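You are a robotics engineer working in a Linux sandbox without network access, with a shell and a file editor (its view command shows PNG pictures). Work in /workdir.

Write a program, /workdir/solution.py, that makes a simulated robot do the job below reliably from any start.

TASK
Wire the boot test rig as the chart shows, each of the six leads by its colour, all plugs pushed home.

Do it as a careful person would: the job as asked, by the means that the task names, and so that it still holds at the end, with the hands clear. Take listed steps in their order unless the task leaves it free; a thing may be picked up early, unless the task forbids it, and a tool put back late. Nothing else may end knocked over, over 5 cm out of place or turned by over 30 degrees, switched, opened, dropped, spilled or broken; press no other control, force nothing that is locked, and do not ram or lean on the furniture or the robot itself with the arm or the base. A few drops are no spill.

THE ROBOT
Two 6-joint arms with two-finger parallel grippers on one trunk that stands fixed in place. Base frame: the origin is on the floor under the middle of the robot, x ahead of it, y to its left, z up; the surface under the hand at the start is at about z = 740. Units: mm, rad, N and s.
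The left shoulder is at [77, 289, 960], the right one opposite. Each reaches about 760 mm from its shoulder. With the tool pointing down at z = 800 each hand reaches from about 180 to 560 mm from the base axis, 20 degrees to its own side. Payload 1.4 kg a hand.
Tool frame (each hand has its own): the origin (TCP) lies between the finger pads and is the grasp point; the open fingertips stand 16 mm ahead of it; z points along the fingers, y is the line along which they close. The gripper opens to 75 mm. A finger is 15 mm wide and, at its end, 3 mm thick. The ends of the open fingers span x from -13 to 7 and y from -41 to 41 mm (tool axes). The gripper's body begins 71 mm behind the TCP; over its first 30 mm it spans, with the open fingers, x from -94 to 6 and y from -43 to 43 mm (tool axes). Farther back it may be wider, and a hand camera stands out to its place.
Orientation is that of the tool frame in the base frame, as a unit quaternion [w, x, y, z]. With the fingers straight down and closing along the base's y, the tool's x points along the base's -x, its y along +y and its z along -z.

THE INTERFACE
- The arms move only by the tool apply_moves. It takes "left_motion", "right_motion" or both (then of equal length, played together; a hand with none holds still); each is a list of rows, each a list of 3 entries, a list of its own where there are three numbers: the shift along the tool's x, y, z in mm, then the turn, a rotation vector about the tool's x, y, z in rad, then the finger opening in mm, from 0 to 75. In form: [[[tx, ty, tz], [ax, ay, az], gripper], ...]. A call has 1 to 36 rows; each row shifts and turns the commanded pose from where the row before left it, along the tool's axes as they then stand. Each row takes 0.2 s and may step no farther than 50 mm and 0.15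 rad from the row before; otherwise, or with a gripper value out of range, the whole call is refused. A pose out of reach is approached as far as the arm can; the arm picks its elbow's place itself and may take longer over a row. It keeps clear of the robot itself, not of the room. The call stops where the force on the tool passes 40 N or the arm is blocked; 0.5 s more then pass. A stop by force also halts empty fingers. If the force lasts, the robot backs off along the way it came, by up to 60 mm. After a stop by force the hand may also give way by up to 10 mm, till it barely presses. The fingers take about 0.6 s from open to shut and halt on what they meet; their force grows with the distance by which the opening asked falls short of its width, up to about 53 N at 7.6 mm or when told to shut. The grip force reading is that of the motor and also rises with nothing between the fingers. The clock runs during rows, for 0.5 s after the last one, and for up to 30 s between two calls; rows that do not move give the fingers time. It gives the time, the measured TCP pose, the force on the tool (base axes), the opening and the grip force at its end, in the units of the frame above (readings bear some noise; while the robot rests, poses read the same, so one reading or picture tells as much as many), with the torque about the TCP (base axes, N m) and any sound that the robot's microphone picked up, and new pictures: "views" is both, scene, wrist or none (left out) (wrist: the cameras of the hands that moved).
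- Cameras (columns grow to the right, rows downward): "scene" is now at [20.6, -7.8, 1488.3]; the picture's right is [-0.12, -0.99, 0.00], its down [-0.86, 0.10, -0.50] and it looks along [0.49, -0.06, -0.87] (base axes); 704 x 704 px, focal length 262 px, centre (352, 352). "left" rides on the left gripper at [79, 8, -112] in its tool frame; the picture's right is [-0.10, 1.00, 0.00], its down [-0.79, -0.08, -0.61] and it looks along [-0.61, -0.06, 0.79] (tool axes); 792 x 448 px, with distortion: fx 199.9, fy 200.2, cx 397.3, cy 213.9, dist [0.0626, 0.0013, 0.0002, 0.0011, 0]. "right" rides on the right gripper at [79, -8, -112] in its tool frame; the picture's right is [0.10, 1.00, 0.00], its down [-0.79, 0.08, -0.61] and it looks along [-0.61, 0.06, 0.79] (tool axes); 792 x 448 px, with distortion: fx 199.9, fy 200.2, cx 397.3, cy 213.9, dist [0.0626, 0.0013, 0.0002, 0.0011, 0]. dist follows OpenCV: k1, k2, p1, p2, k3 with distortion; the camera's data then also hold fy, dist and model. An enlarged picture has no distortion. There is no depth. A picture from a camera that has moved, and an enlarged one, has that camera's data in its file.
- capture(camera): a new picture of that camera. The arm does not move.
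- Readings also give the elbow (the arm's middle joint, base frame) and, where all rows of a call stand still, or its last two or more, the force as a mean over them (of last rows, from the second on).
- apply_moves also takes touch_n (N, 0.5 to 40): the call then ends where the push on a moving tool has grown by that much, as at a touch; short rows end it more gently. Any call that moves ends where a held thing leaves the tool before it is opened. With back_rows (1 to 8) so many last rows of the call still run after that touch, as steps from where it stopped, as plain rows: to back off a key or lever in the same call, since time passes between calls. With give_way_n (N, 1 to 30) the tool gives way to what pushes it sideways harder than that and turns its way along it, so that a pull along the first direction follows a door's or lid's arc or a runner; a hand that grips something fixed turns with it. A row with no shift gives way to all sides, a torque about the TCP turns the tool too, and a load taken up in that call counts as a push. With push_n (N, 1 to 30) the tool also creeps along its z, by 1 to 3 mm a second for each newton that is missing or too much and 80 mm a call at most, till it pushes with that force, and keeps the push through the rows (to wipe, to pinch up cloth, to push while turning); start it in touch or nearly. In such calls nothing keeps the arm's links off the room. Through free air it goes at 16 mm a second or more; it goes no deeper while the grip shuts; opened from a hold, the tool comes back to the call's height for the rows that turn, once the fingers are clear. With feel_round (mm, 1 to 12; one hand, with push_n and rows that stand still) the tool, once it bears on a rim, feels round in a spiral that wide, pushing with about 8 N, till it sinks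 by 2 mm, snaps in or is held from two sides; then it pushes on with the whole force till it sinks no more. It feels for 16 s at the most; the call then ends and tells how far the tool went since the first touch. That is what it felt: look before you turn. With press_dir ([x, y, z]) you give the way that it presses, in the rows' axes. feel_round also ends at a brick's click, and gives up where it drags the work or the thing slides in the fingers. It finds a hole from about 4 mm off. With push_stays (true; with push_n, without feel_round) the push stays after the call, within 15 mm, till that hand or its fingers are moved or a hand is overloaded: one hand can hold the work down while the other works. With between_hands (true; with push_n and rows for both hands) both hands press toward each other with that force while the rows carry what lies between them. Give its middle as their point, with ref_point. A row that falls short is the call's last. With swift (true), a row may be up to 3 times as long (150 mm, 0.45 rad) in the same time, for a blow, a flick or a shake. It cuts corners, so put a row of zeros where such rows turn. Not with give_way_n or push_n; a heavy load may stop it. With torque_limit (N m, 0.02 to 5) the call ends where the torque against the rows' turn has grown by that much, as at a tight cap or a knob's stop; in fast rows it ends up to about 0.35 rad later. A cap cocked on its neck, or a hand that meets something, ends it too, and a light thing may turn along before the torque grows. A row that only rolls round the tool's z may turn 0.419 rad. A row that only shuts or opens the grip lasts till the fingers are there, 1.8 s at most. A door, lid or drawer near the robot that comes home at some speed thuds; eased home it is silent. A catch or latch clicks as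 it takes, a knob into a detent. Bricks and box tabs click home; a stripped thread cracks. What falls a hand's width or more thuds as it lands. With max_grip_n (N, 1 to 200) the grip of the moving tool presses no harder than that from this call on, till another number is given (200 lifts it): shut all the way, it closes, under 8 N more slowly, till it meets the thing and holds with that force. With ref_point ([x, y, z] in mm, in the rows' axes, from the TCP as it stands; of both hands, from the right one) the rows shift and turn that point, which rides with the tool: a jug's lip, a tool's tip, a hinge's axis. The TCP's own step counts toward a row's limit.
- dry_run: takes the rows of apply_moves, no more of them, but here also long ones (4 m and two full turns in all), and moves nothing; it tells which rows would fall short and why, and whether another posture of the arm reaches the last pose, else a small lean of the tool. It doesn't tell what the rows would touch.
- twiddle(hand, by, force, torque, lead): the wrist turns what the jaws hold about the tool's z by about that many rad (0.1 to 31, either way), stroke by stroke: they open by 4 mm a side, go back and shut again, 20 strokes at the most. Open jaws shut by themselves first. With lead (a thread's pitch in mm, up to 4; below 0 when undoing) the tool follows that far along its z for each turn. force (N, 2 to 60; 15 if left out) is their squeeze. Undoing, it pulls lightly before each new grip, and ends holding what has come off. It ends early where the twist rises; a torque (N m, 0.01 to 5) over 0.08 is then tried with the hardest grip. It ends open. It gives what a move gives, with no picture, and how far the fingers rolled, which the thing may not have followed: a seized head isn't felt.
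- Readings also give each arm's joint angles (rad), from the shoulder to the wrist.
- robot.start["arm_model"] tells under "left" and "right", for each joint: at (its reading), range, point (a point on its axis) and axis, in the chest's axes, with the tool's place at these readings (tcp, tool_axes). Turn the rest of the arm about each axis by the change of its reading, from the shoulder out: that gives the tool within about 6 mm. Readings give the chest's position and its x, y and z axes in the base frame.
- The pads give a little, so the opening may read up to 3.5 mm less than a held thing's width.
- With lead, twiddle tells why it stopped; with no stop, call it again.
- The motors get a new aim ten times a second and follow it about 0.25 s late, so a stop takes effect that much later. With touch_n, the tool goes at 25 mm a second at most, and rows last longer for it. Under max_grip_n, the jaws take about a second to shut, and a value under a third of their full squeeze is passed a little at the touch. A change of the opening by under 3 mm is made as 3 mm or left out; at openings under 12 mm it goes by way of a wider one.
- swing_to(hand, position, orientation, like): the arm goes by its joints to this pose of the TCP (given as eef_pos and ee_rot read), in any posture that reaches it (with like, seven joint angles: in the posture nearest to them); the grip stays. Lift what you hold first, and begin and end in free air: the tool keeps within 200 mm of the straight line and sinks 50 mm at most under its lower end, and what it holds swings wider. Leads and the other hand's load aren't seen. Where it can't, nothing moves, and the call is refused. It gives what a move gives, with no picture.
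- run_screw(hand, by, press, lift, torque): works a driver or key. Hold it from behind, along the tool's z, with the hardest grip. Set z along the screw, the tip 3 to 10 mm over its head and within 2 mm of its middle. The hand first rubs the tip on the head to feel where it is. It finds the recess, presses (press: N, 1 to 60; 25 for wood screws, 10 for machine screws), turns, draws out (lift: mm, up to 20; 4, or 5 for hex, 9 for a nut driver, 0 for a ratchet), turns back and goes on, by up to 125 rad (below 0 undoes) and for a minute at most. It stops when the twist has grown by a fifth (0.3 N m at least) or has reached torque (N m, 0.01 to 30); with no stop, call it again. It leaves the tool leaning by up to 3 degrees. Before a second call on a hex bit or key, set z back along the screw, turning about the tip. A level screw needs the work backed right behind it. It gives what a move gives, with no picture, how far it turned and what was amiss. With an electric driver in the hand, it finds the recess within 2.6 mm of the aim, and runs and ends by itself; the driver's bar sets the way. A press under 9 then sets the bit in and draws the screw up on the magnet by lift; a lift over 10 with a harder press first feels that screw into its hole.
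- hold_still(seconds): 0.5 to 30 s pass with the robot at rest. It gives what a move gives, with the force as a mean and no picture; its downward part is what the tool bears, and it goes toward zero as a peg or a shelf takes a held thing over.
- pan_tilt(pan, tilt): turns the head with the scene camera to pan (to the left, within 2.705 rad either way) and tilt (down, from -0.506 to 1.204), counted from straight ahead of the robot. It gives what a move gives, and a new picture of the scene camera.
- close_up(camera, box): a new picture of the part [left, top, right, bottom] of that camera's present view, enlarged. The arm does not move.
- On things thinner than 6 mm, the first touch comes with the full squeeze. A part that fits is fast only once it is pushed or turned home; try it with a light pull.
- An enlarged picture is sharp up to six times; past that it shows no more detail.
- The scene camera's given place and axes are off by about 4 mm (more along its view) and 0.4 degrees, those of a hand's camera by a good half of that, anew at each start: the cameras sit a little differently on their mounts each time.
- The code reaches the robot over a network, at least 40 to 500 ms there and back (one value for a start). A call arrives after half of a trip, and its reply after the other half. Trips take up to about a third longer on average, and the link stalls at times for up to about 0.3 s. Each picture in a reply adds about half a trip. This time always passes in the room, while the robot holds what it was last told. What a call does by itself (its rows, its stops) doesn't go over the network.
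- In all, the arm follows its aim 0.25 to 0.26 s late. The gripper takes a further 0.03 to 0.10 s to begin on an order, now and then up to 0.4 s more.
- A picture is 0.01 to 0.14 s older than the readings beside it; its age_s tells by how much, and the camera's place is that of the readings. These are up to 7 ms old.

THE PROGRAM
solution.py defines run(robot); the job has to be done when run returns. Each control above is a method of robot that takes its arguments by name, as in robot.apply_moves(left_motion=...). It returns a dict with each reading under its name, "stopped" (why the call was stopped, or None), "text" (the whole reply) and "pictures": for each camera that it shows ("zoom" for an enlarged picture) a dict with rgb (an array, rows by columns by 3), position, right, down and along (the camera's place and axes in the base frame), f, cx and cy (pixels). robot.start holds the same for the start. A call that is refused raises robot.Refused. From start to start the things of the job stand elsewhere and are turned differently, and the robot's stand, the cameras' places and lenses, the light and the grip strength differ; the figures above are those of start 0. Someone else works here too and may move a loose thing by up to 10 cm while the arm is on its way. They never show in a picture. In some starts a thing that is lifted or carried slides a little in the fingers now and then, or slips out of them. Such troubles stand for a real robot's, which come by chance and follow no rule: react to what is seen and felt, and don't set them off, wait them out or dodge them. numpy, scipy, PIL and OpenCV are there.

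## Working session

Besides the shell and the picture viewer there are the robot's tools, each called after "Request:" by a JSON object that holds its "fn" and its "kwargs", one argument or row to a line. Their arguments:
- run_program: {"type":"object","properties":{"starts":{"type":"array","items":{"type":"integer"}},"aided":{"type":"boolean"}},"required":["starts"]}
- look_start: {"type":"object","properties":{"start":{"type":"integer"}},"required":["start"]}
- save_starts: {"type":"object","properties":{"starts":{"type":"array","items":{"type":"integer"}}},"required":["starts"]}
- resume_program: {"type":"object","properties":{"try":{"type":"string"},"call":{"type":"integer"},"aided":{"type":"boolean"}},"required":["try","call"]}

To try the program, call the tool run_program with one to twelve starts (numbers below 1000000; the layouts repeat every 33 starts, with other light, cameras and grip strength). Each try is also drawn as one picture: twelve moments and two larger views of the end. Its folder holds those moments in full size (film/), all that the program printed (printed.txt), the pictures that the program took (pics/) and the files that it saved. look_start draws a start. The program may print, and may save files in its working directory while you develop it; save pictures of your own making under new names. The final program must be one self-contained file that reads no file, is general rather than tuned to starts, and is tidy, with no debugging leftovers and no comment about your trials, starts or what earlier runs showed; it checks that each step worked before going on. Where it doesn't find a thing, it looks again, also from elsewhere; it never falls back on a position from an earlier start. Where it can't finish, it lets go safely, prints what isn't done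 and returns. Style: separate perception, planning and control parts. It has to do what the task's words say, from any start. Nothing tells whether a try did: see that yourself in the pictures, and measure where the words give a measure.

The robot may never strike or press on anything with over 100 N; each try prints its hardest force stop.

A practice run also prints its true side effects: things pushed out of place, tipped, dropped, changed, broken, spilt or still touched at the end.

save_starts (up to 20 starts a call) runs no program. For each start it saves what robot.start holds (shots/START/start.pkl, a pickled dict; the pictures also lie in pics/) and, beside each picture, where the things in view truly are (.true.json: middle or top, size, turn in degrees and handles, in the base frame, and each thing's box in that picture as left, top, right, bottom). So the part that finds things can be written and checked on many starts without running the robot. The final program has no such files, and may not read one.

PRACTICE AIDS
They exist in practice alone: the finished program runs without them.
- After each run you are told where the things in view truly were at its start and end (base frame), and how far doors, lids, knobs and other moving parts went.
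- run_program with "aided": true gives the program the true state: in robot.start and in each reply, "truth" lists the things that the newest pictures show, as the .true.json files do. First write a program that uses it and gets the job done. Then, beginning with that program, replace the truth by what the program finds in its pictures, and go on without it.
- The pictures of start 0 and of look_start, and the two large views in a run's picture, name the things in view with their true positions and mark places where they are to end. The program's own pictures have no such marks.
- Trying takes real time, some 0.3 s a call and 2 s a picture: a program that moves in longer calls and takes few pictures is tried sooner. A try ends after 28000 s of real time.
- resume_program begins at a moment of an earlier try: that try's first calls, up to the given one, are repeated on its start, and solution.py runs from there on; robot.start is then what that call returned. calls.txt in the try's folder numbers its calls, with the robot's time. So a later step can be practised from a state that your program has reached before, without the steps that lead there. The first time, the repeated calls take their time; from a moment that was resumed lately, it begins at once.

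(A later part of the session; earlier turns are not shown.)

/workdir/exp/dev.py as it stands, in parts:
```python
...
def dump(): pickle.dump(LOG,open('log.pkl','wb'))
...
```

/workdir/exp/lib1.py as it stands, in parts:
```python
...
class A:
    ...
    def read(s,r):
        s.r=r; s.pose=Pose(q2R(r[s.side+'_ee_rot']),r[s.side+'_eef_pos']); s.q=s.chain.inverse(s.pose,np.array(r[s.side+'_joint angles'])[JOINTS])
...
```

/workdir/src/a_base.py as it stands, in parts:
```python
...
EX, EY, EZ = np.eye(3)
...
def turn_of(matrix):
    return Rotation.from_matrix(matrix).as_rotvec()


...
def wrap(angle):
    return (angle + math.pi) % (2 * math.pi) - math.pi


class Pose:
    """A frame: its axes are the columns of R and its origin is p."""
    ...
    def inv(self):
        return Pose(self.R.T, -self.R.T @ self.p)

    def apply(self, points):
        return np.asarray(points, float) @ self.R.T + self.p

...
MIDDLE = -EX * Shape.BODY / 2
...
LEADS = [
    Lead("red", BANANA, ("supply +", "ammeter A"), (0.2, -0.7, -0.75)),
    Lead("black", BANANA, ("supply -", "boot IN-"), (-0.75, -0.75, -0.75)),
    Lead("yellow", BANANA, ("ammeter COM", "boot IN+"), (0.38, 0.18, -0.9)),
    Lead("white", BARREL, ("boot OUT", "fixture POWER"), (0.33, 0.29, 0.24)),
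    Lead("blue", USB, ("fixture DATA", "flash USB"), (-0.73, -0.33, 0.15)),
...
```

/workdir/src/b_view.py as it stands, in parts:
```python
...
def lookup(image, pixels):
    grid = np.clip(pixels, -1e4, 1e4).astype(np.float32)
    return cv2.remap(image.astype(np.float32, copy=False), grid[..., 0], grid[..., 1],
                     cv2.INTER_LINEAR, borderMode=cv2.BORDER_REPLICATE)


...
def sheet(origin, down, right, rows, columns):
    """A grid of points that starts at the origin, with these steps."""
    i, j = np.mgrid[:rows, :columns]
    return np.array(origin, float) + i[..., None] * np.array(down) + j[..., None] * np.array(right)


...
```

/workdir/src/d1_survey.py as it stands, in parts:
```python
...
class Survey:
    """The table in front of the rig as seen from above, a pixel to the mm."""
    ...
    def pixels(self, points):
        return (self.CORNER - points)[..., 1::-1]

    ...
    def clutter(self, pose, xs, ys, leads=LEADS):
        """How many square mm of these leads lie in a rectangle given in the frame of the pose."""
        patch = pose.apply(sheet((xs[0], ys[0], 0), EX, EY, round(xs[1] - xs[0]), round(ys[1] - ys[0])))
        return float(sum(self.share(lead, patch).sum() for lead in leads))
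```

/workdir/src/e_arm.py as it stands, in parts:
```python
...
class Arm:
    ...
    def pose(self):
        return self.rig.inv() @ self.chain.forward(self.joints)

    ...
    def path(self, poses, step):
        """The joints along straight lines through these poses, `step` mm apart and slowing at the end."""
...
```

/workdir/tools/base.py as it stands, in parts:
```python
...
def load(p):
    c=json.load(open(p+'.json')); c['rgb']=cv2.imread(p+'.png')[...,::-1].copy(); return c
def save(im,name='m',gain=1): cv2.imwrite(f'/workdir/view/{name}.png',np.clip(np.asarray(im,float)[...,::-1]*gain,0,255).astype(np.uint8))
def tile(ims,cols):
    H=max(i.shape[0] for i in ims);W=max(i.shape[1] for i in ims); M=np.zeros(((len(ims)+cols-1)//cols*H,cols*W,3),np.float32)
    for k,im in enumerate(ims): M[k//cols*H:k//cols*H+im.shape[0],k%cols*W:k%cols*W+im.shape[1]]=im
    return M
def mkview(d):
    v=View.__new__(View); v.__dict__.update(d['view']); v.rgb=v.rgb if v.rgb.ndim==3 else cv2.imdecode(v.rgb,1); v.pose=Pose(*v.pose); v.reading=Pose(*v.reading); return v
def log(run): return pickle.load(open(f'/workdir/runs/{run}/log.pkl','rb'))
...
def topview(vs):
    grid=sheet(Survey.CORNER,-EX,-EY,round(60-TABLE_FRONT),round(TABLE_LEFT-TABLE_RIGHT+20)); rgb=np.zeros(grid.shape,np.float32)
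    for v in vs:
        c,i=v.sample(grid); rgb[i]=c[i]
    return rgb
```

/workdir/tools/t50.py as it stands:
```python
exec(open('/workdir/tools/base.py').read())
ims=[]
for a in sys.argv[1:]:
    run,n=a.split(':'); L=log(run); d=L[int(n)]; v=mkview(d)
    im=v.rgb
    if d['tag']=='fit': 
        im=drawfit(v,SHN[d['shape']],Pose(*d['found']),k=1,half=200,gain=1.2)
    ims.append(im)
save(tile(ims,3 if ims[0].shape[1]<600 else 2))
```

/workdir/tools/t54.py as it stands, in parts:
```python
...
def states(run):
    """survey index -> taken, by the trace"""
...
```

```bash
cd /workdir && cat > tools/t56.py <<'E'
exec(open('/workdir/tools/base.py').read())
for run in sorted(glob.glob(f'runs/{sys.argv[1]}_start*')):
    run=os.path.basename(run); L=log(run); first=False; out=[]
    for n,d in enumerate(L):
        if d['tag']=='fit':
            D=Pose(*d['expected']).inv()@Pose(*d['found']); a=np.degrees(turn_of(D.R)); m=D.apply(MIDDLE)-MIDDLE
            if d['jaws'] is None:
                first=True
                if abs(d['expected'][1][0]+3)>1e-6 and (np.linalg.norm(m)>7 or d['match']<0.7): out.append(f'table#{n} {m} m={d["match"]:.2f}')
            else:
                if (not first and (np.linalg.norm(m)>1.6 or abs(a[1])>3.5)) or d['match']<0.7 or (first and (np.linalg.norm(m)>6 or abs(a[1])>9)): out.append(f'{"lift" if first else "hand"}#{n} {m} {a[1]:.0f}° m={d["match"]:.2f}')
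                first=False
        if d['tag']=='look' and not d['ok']: out.append(f'lost#{n} {d["tool"][1].round()} y{math.degrees(wrap(Pose(*d["tool"]).yaw+math.pi)):.0f}')
    print(run,'; '.join(out))
E
python tools/t56.py 021
```

```text
021_start34 lift#54 [-0.04  0.61 -1.83] 6° m=0.67; hand#55 [-1.25  0.6  -2.13] 10° m=0.61; hand#57 [ 1.71 -0.54  1.1 ] -7° m=0.90; lift#119 [ 6.27 -0.3  -1.79] 0° m=0.92; lost#149 [ -69. -247.   41.] y18; hand#169 [-1.64 -0.15  0.82] 1° m=0.96; hand#198 [ 2.62  0.15 -0.31] -1° m=0.80
021_start35 lift#85 [-1.67 -0.36 -1.7 ] 3° m=0.64; hand#86 [-1.05 -0.39 -0.69] 1° m=0.51; hand#88 [1.01 0.14 0.51] -4° m=0.94; hand#113 [ 1.98  0.12 -0.05] -1° m=0.84; lost#136 [ -78. -305.   48.] y16; lost#138 [ -83. -306.   39.] y19; lost#168 [-174.  269.   47.] y4; lost#170 [-181.  267.   42.] y4
021_start36 table#123 [ 7.15 -0.78 -0.02] m=0.89; lift#125 [ 3.29 -0.03 -1.32] -0° m=0.68; hand#126 [ 6.7  -0.48 -3.8 ] -6° m=0.51; lost#140 [-182. -209.   44.] y12
021_start38 lost#67 [-129. -340.   48.] y-0; lost#69 [-131. -341.   39.] y1; lost#131 [-136.  247.   47.] y12; lost#133 [-135.  243.   47.] y11; lost#165 [-110.  384.   49.] y0; lost#167 [-112.  379.   45.] y-3; lost#182 [-78. 293.  48.] y-12; lost#184 [-104.  296.   42.] y-15
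021_start41 lost#112 [-122. -261.   47.] y8; lost#114 [-123. -260.   42.] y9
021_start42 lost#112 [ -88. -287.   47.] y20; lost#114 [ -90. -293.   38.] y19; lost#159 [-173.  142.   47.] y-12; lost#161 [-177.  141.   40.] y-11
021_start48 hand#159 [-0.29  1.22 -1.12] 0° m=0.86
021_start51 lost#173 [-94. 357.  47.] y-15; lost#175 [-95. 356.  44.] y-16; lost#192 [-58. 339.  48.] y-0
021_start55 lost#151 [ -67. -390.   50.] y31; lost#153 [ -69. -390.   35.] y32; lost#189 [-129.   70.   44.] y43
021_start58 lift#87 [ 6.02 -0.23  0.05] -2° m=0.85; lost#111 [-158. -244.   46.] y5; lost#113 [-156. -246.   43.] y3; lost#155 [-153. -348.   46.] y-16; lost#157 [-155. -346.   44.] y-15; lost#185 [-132.  366.   48.] y-27; lost#187 [-132.  365.   41.] y-31; lift#224 [ 1.66 -0.24 -0.95] -1° m=0.65; hand#225 [ 2.26 -0.11 -1.33] -0° m=0.55
021_start61 lost#134 [-154. -260.   45.] y-12; hand#164 [ 1.78  0.26 -0.8 ] -1° m=0.86
021_start63 hand#114 [-1.7  -0.17  0.9 ] 0° m=0.87; lost#126 [-162.  319.   45.] y-28; lost#128 [-159.  322.   41.] y-29; lost#176 [ -70. -243.   47.] y16; lost#178 [ -73. -238.   34.] y18
```

```bash
cd /workdir && cat > tools/t57.py <<'E'
exec(open('/workdir/tools/base.py').read())
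ims=[]
for run in sorted(glob.glob(f'runs/{sys.argv[1]}_start*')):
    f=sorted(glob.glob(run+'/film/*.png'))[-1]; im=cv2.imread(f)[...,::-1]
    im=cv2.resize(im[255:395,170:540],None,fx=1.6,fy=1.6,interpolation=cv2.INTER_CUBIC); im=np.clip(im*1.25,0,255).astype(np.uint8)
    cv2.putText(im,run.split('start')[1],(5,20),0,0.7,(255,255,0),2); ims.append(im)
save(tile(ims,3))
E
python tools/t57.py 021
```

```text
(no output)
```

View /workdir/view/m.png

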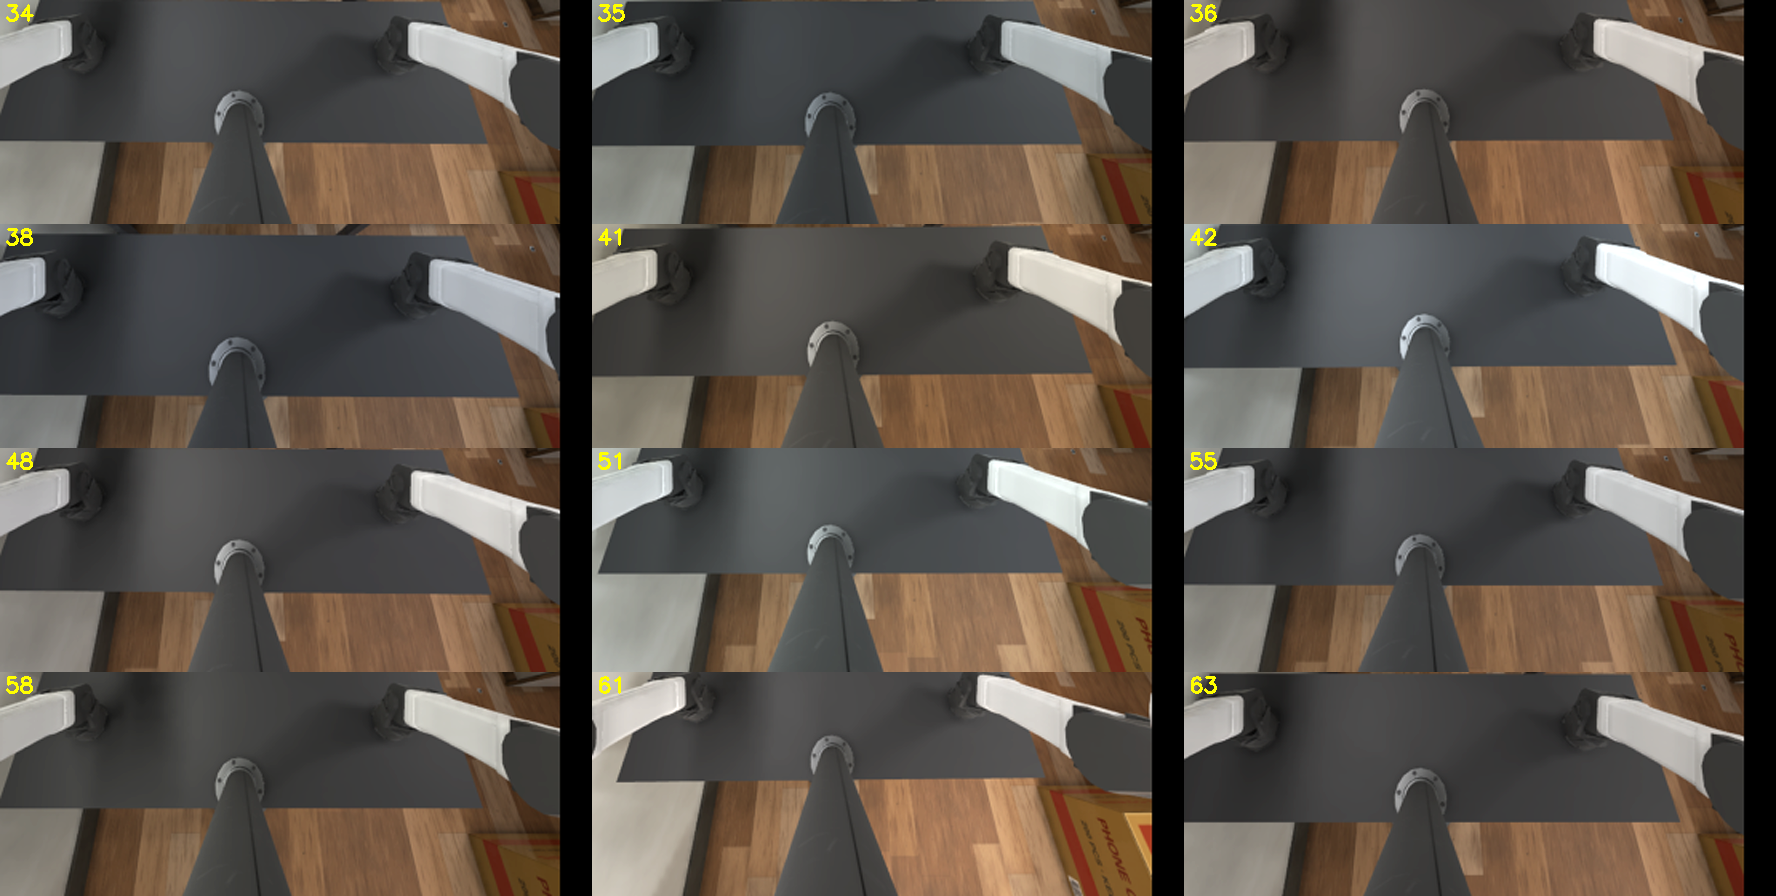

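```bash
cd /workdir && python -c "
import cv2;print(cv2.imread('runs/021_start34/film/'+sorted(__import__('os').listdir('runs/021_start34/film'))[-1]).shape)"; sed -i 's/im\[255:395,170:540\],None,fx=1.6,fy=1.6/im[145:235,95:315],None,fx=2.6,fy=2.6/' tools/t57.py && python tools/t57.py 021; cp view/m.png view/a.png; python tools/t50.py 021_start34:54 021_start35:85 021_start36:125 021_start58:261 021_start58:224 021_start34:57
```

```text
(400, 640, 3)
```

View /workdir/view/a.png

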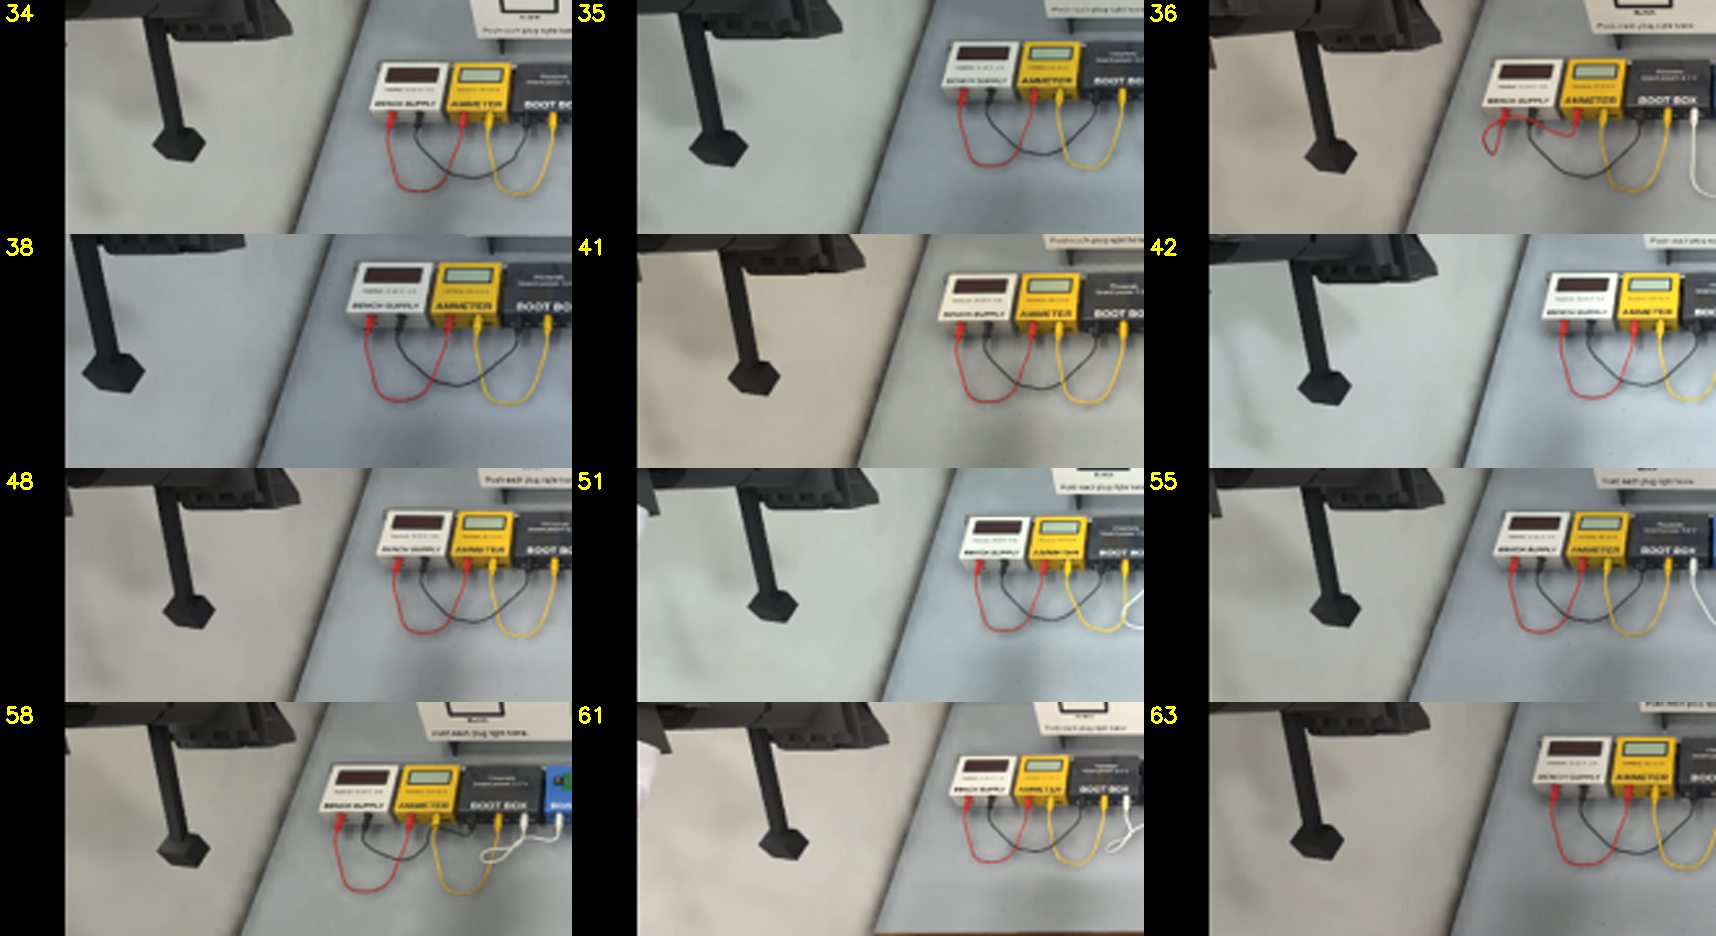

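View /workdir/view/m.png

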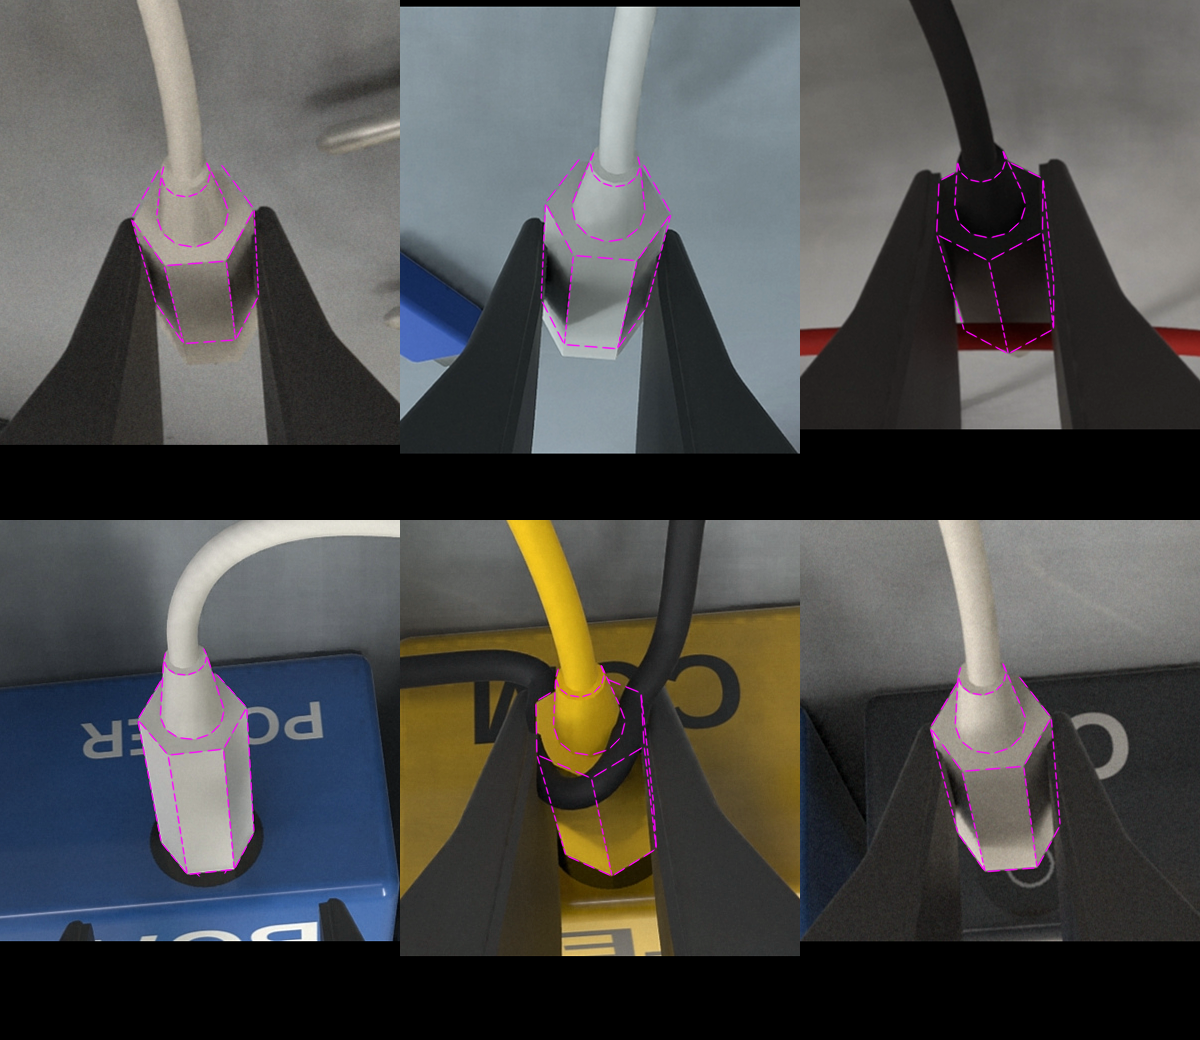

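```bash
cd /workdir && cat > tools/t58.py <<'E'
import re,glob,sys,numpy as np
for run in sorted(glob.glob(f'runs/{sys.argv[1]}_start*')):
    prev=None; step=''; out=[]; touched=set()
    for l in open(run+'/trace.txt'):
        if l.startswith('survey'):
            cur=[(a,float(x),float(y)) for a,x,y,t,s in re.findall(r'(\w+)\((-?\d+),(-?\d+),(-?\d+);([\d.]+)\)',l) if float(s)>0.8]
            if prev:
                for c in {a for a,_,_ in cur}:
                    if c==step: continue
                    A=[p[1:] for p in prev if p[0]==c]; B=[p[1:] for p in cur if p[0]==c]
                    if A and len(A)==len(B):
                        d=np.linalg.norm(np.array(A)[:,None]-np.array(B),axis=-1).min(1)
                        if d.max()>25: out.append(f'{l.split()[0]} {c} {d.round()} after {step}')
            prev=cur
        if l.startswith('== '): step=l[3:6]
    print(run,out)
E
python tools/t58.py 021; python tools/t58.py 018; python tools/t54.py 021_start58:81 021_start36:119 021_start58:48 021_start58:64 021_start63:192 021_start63:223 2>&1 | tail -8; grep -h "^survey" runs/021_start58/trace.txt runs/021_start36/trace.txt runs/021_start63/trace.txt| cut -d' ' -f1 | tr '\n' ' '
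```

```text
runs/021_start34 []
runs/021_start35 []
runs/021_start36 []
runs/021_start38 []
runs/021_start41 ['survey#143 gre [69. 11.] after blu']
runs/021_start42 []
runs/021_start48 ['survey#98 red [75. 21.] after bla']
runs/021_start51 ['survey#128 whi [53.  5.] after yel']
runs/021_start55 ['survey#35 red [14. 75.] after bla', 'survey#114 blu [ 3. 48.] after whi']
runs/021_start58 []
runs/021_start61 ['survey#63 bla [21. 69.] after yel']
runs/021_start63 []
runs/018_start0 ['survey#180 bla [ 2. 63.] after red']
runs/018_start14 ['survey#80 red [ 8. 66.] after bla']
runs/018_start21 ['survey#198 blu [32.] after gre']
runs/018_start29 []
021_start58:81 0.3s ('flash USB', np.float64(1.1)) red(-142,299)l1.7 red(-111,351)l1.4 yel(-79,150)l1.1 blu(-135,-184)r1.2 blu(-133,-244)r1.1 gre(-116,-294)r2.0 gre(-130,-352)r1.7
021_start36:119 0.3s ('supply -', np.float64(-0.4)) bla(-129,247)l-0.4 blu(-171,-145)r1.4 blu(-157,-203)r1.3 gre(-73,-390)r4.9 gre(-59,-332)r1.4
Traceback (most recent call last):
  File "/workdir/tools/t54.py", line 21, in <module>
    run,n=a.split(':'); n=int(n); L=log(run); taken=states(run)[n]; vs=[mkview(d) for d in L[n:n+2]]; S=Survey(vs,taken)
                                                    ~~~~~~~~~~~^^^
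KeyError: 48
survey#1 survey#18 survey#33 survey#47 survey#64 survey#81 survey#108 survey#127 survey#152 survey#167 survey#182 survey#199 survey#1 survey#18 survey#37 survey#56 survey#71 survey#88 survey#102 survey#119 survey#137 survey#154 survey#171 survey#192 survey#1 survey#18 survey#35 survey#49 survey#66 survey#85 survey#100 survey#123 survey#140 survey#157 survey#174 survey#190 survey#194 survey#223 survey#254 
```

```bash
cd /workdir && python tools/t54.py 021_start58:1 021_start58:18 021_start58:81 021_start58:108 021_start36:71 021_start36:102 021_start36:119 021_start63:174 021_start63:190 021_start63:223 018_start0:180 021_start41:143 2>&1 | tail -12
```

```text
021_start58:1 0.5s ('boot IN+', np.float64(0.7)) red(-142,299)l5.1 red(-111,351)l2.1 bla(-38,205)l4.2 bla(-58,262)l1.8 yel(-78,77)l0.7 yel(-80,136)l2.7 whi(-71,-138)l1.2 whi(-43,-191)r1.2 blu(-133,-243)r3.7 blu(-135,-184)r5.3 gre(-116,-294)r5.2 gre(-130,-352)r2.3
021_start58:18 0.5s ('supply -', np.float64(1.2)) red(-142,299)l5.2 red(-111,351)l2.0 bla(-38,205)l1.6 bla(-58,262)l1.2 yel(-79,149)l1.2 whi(-71,-138)l1.2 whi(-43,-191)r1.2 blu(-133,-244)r3.7 blu(-135,-184)r5.2 gre(-116,-294)r5.2 gre(-130,-352)r2.3
021_start58:81 0.3s ('flash USB', np.float64(1.1)) red(-142,299)l1.7 red(-111,351)l1.4 yel(-79,150)l1.1 blu(-135,-184)r1.2 blu(-133,-244)r1.1 gre(-116,-294)r2.0 gre(-130,-352)r1.7
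021_start58:108 0.3s ('flash USB', np.float64(1.1)) red(-142,299)l1.7 red(-111,351)l1.4 blu(-135,-184)r1.2 blu(-132,-244)r1.1 gre(-116,-294)r2.0 gre(-130,-352)r1.7
021_start36:71 0.4s ('supply +', np.float64(1.1)) red(-52,323)l1.1 red(-39,264)l1.2 bla(-110,185)l1.2 bla(-120,244)l4.6 blu(-171,-145)r1.4 blu(-157,-203)r1.3 gre(-72,-391)r4.9 gre(-60,-332)r1.4
021_start36:102 0.3s ('boot IN-', np.float64(1.2)) bla(-110,185)l1.2 bla(-125,241)l2.1 blu(-171,-145)r1.4 blu(-157,-203)r1.3 gre(-73,-390)r4.9 gre(-59,-332)r1.4
021_start36:119 0.2s ('supply -', np.float64(-0.4)) bla(-129,247)l-0.4 blu(-171,-145)r1.4 blu(-157,-203)r1.3 gre(-73,-390)r4.9 gre(-59,-332)r1.4
021_start63:174 0.1s ('fixture AUDIO', np.float64(1.8)) blu(-43,-200)r4.1 gre(-48,-240)r1.8
021_start63:190 0.1s (None, np.float64(9.4)) blu(-43,-200)rC9.4r30
021_start63:223 0.1s ('flash USB', np.float64(-0.8)) blu(-78,-255)r-0.8
018_start0:180 0.1s ('boot IN-', np.float64(1.0)) bla(-75,165)l1.0r15 bla(-111,169)l1.3
021_start41:143 0.2s ('fixture AUDIO', np.float64(0.9)) whi(-31,-77)rC10.3 gre(-103,-154)r0.9 gre(-197,-292)r1.6
```

View /workdir/view/m.png

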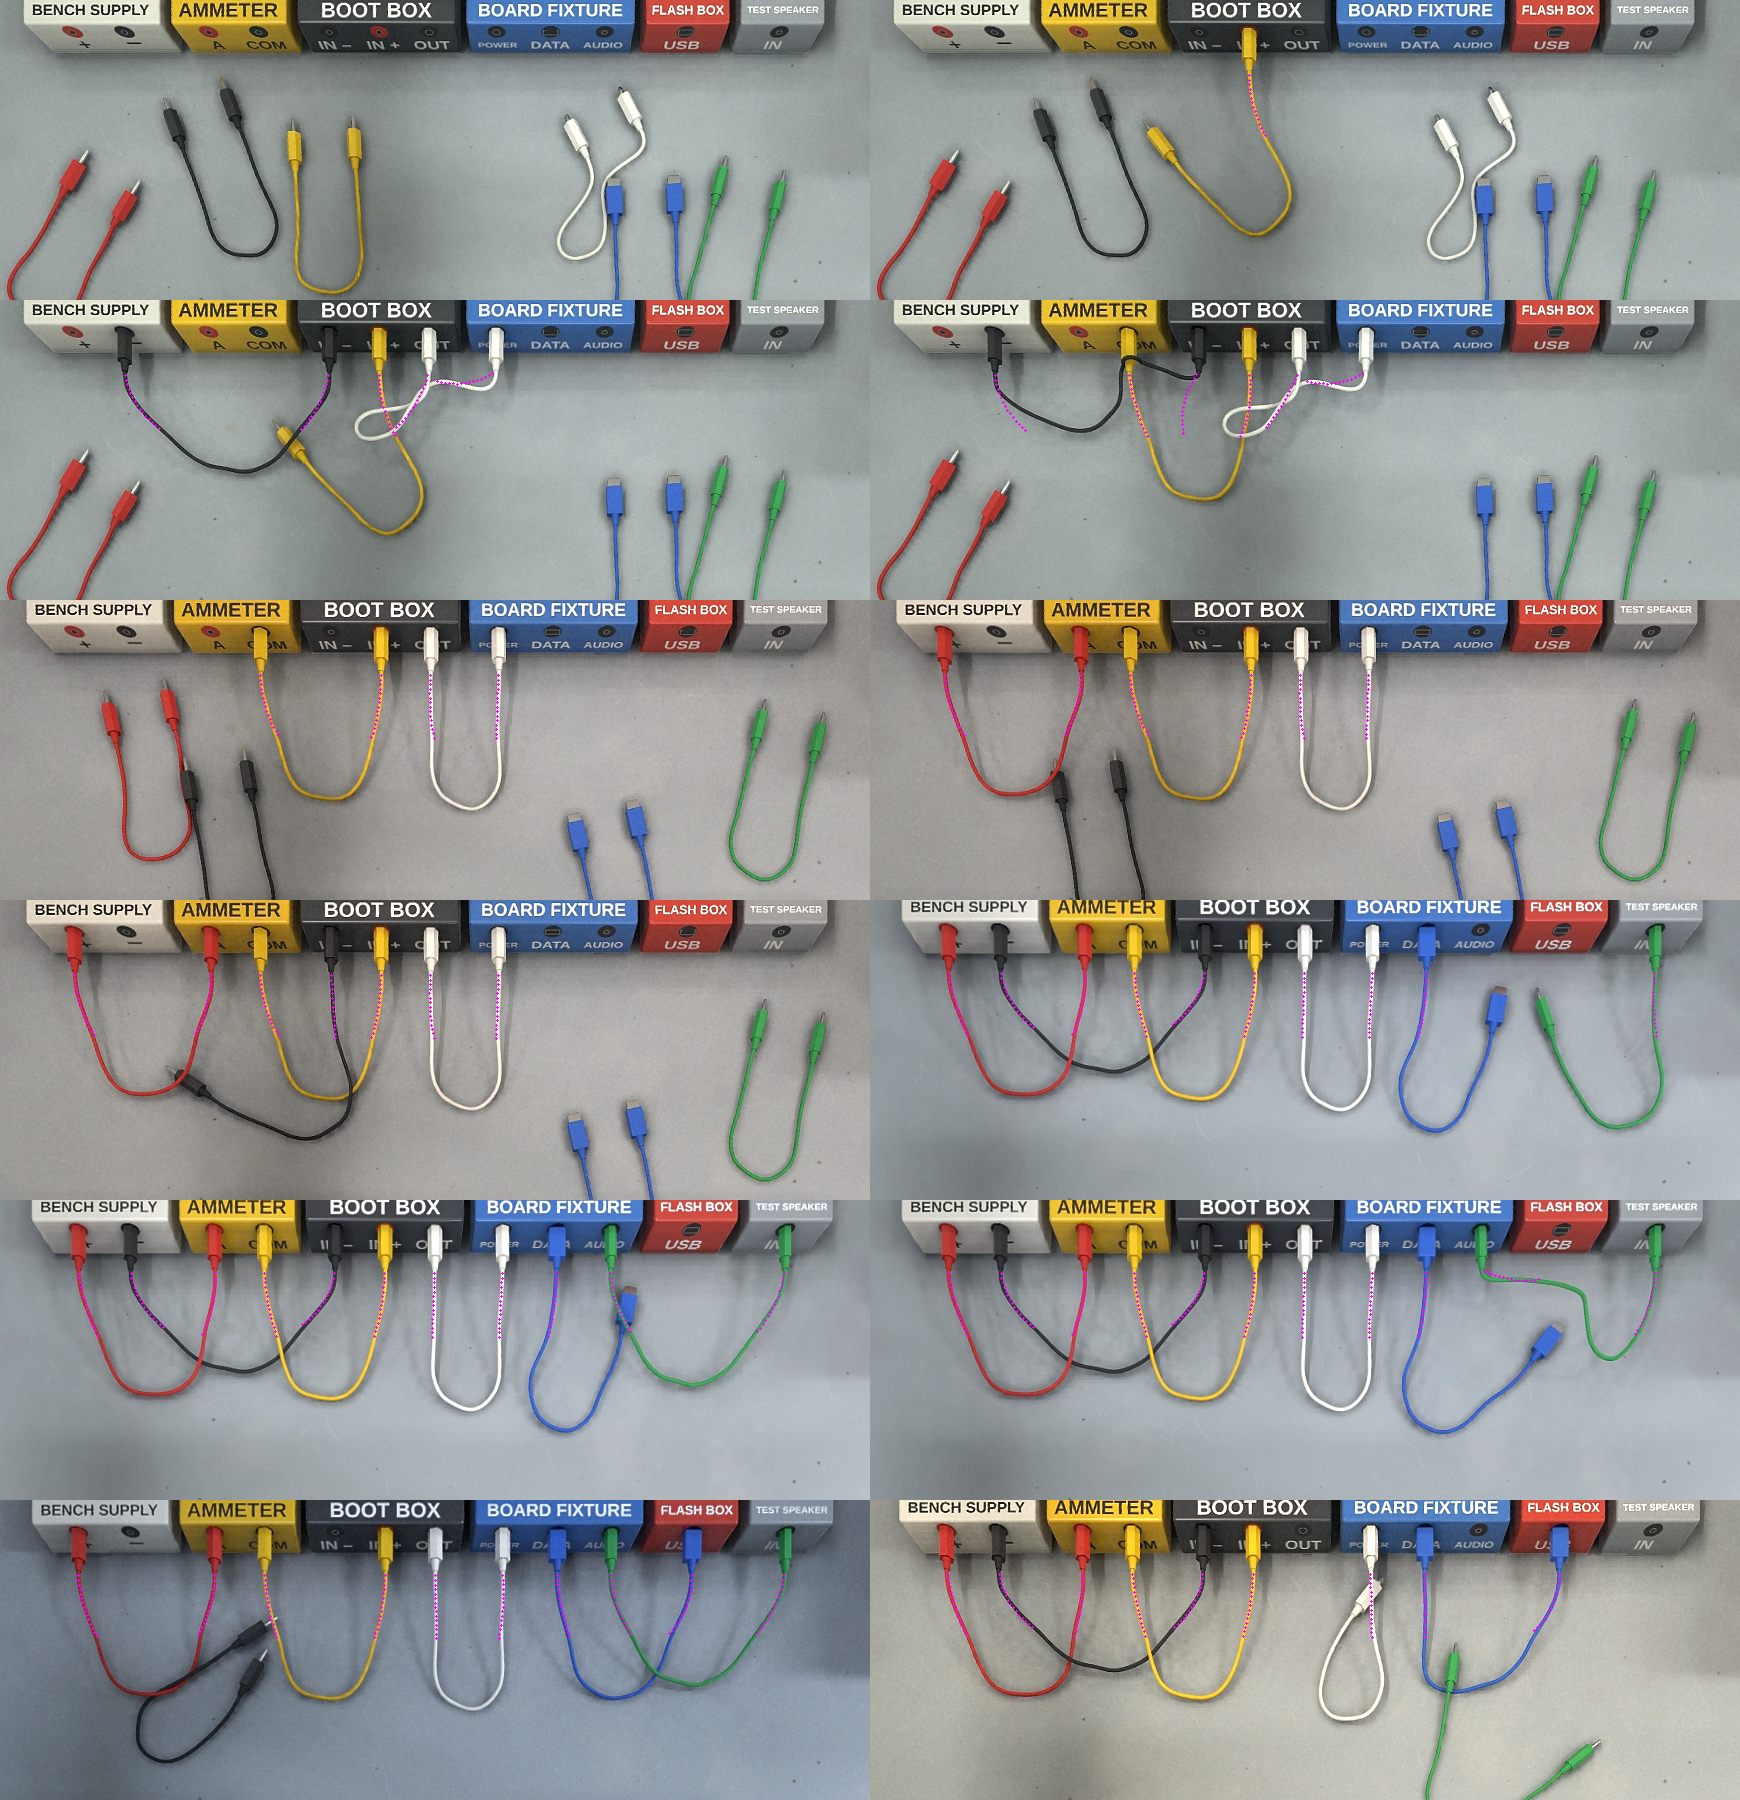

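```bash
cd /workdir && cat > tools/t59.py <<'E'
exec(open('tools/t54.py').read().split("if __name__")[0])
rows=[]
for run in sorted(glob.glob('runs/021_start*')+glob.glob('runs/018_start*')):
    run=os.path.basename(run); L=log(run)
    for n,taken in states(run).items():
        vs=[mkview(d) for d in L[n:n+2]]; S=Survey(vs,taken); top=topview(vs)
        for lead in LEADS:
            free=sum(s not in taken for s in lead.sockets)
            for p in [p for p in S.plugs if p.lead is lead][:free]:
                o=[l for l in LEADS if l is not lead]; sh=lead.shape; side=sh.width/2
                over=S.clutter(p.pose,(-27,-5),(-3,3),o)
                sides=[S.clutter(p.pose,(-6,sh.pin+8),ys,o) for ys in((side,side+5),(-side-5,-side))]
                im=lookup(top,S.pixels(p.pose.apply(sheet((35,35,0),-EX/2,-EY/2,180,140))))
                rows.append((run,n,lead.name,over,sides,im.astype(np.uint8),p.pose.p))
pickle.dump(rows,open('/tmp/rows.pkl','wb'))
E
python tools/t59.py; cat > tools/t60.py <<'E'
exec(open('tools/base.py').read())
R=pickle.load(open('/tmp/rows.pkl','rb')); seen=set(); U=[]
for r in R:
    k=(r[0],r[2],tuple((r[6]/8).round()),round(r[3]/5),round(min(r[4])/5))
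    if k not in seen: seen.add(k); U.append(r)
print(len(U),np.histogram([r[3] for r in U],[0,1,2,4,6,8,12,16,100])[0],np.histogram([min(r[4]) for r in U],[0,1,2,4,6,8,12,16,100])[0])
def pic(r):
    im=np.clip(r[5]*1.25,0,255).astype(np.uint8); cv2.putText(im,f'{r[3]:.0f} | {r[4][0]:.0f} {r[4][1]:.0f}',(2,172),0,0.55,(255,0,255),2); return im
A=sorted(U,key=lambda r:-r[3])[:24]; B=sorted(U,key=lambda r:-min(r[4]))[:36]
save(tile([pic(r) for r in A+B],12))
E
python tools/t60.py
```

```text
340 [332   0   0   1   0   2   2   3] [318   1   2   3   4   3   4   5]
```

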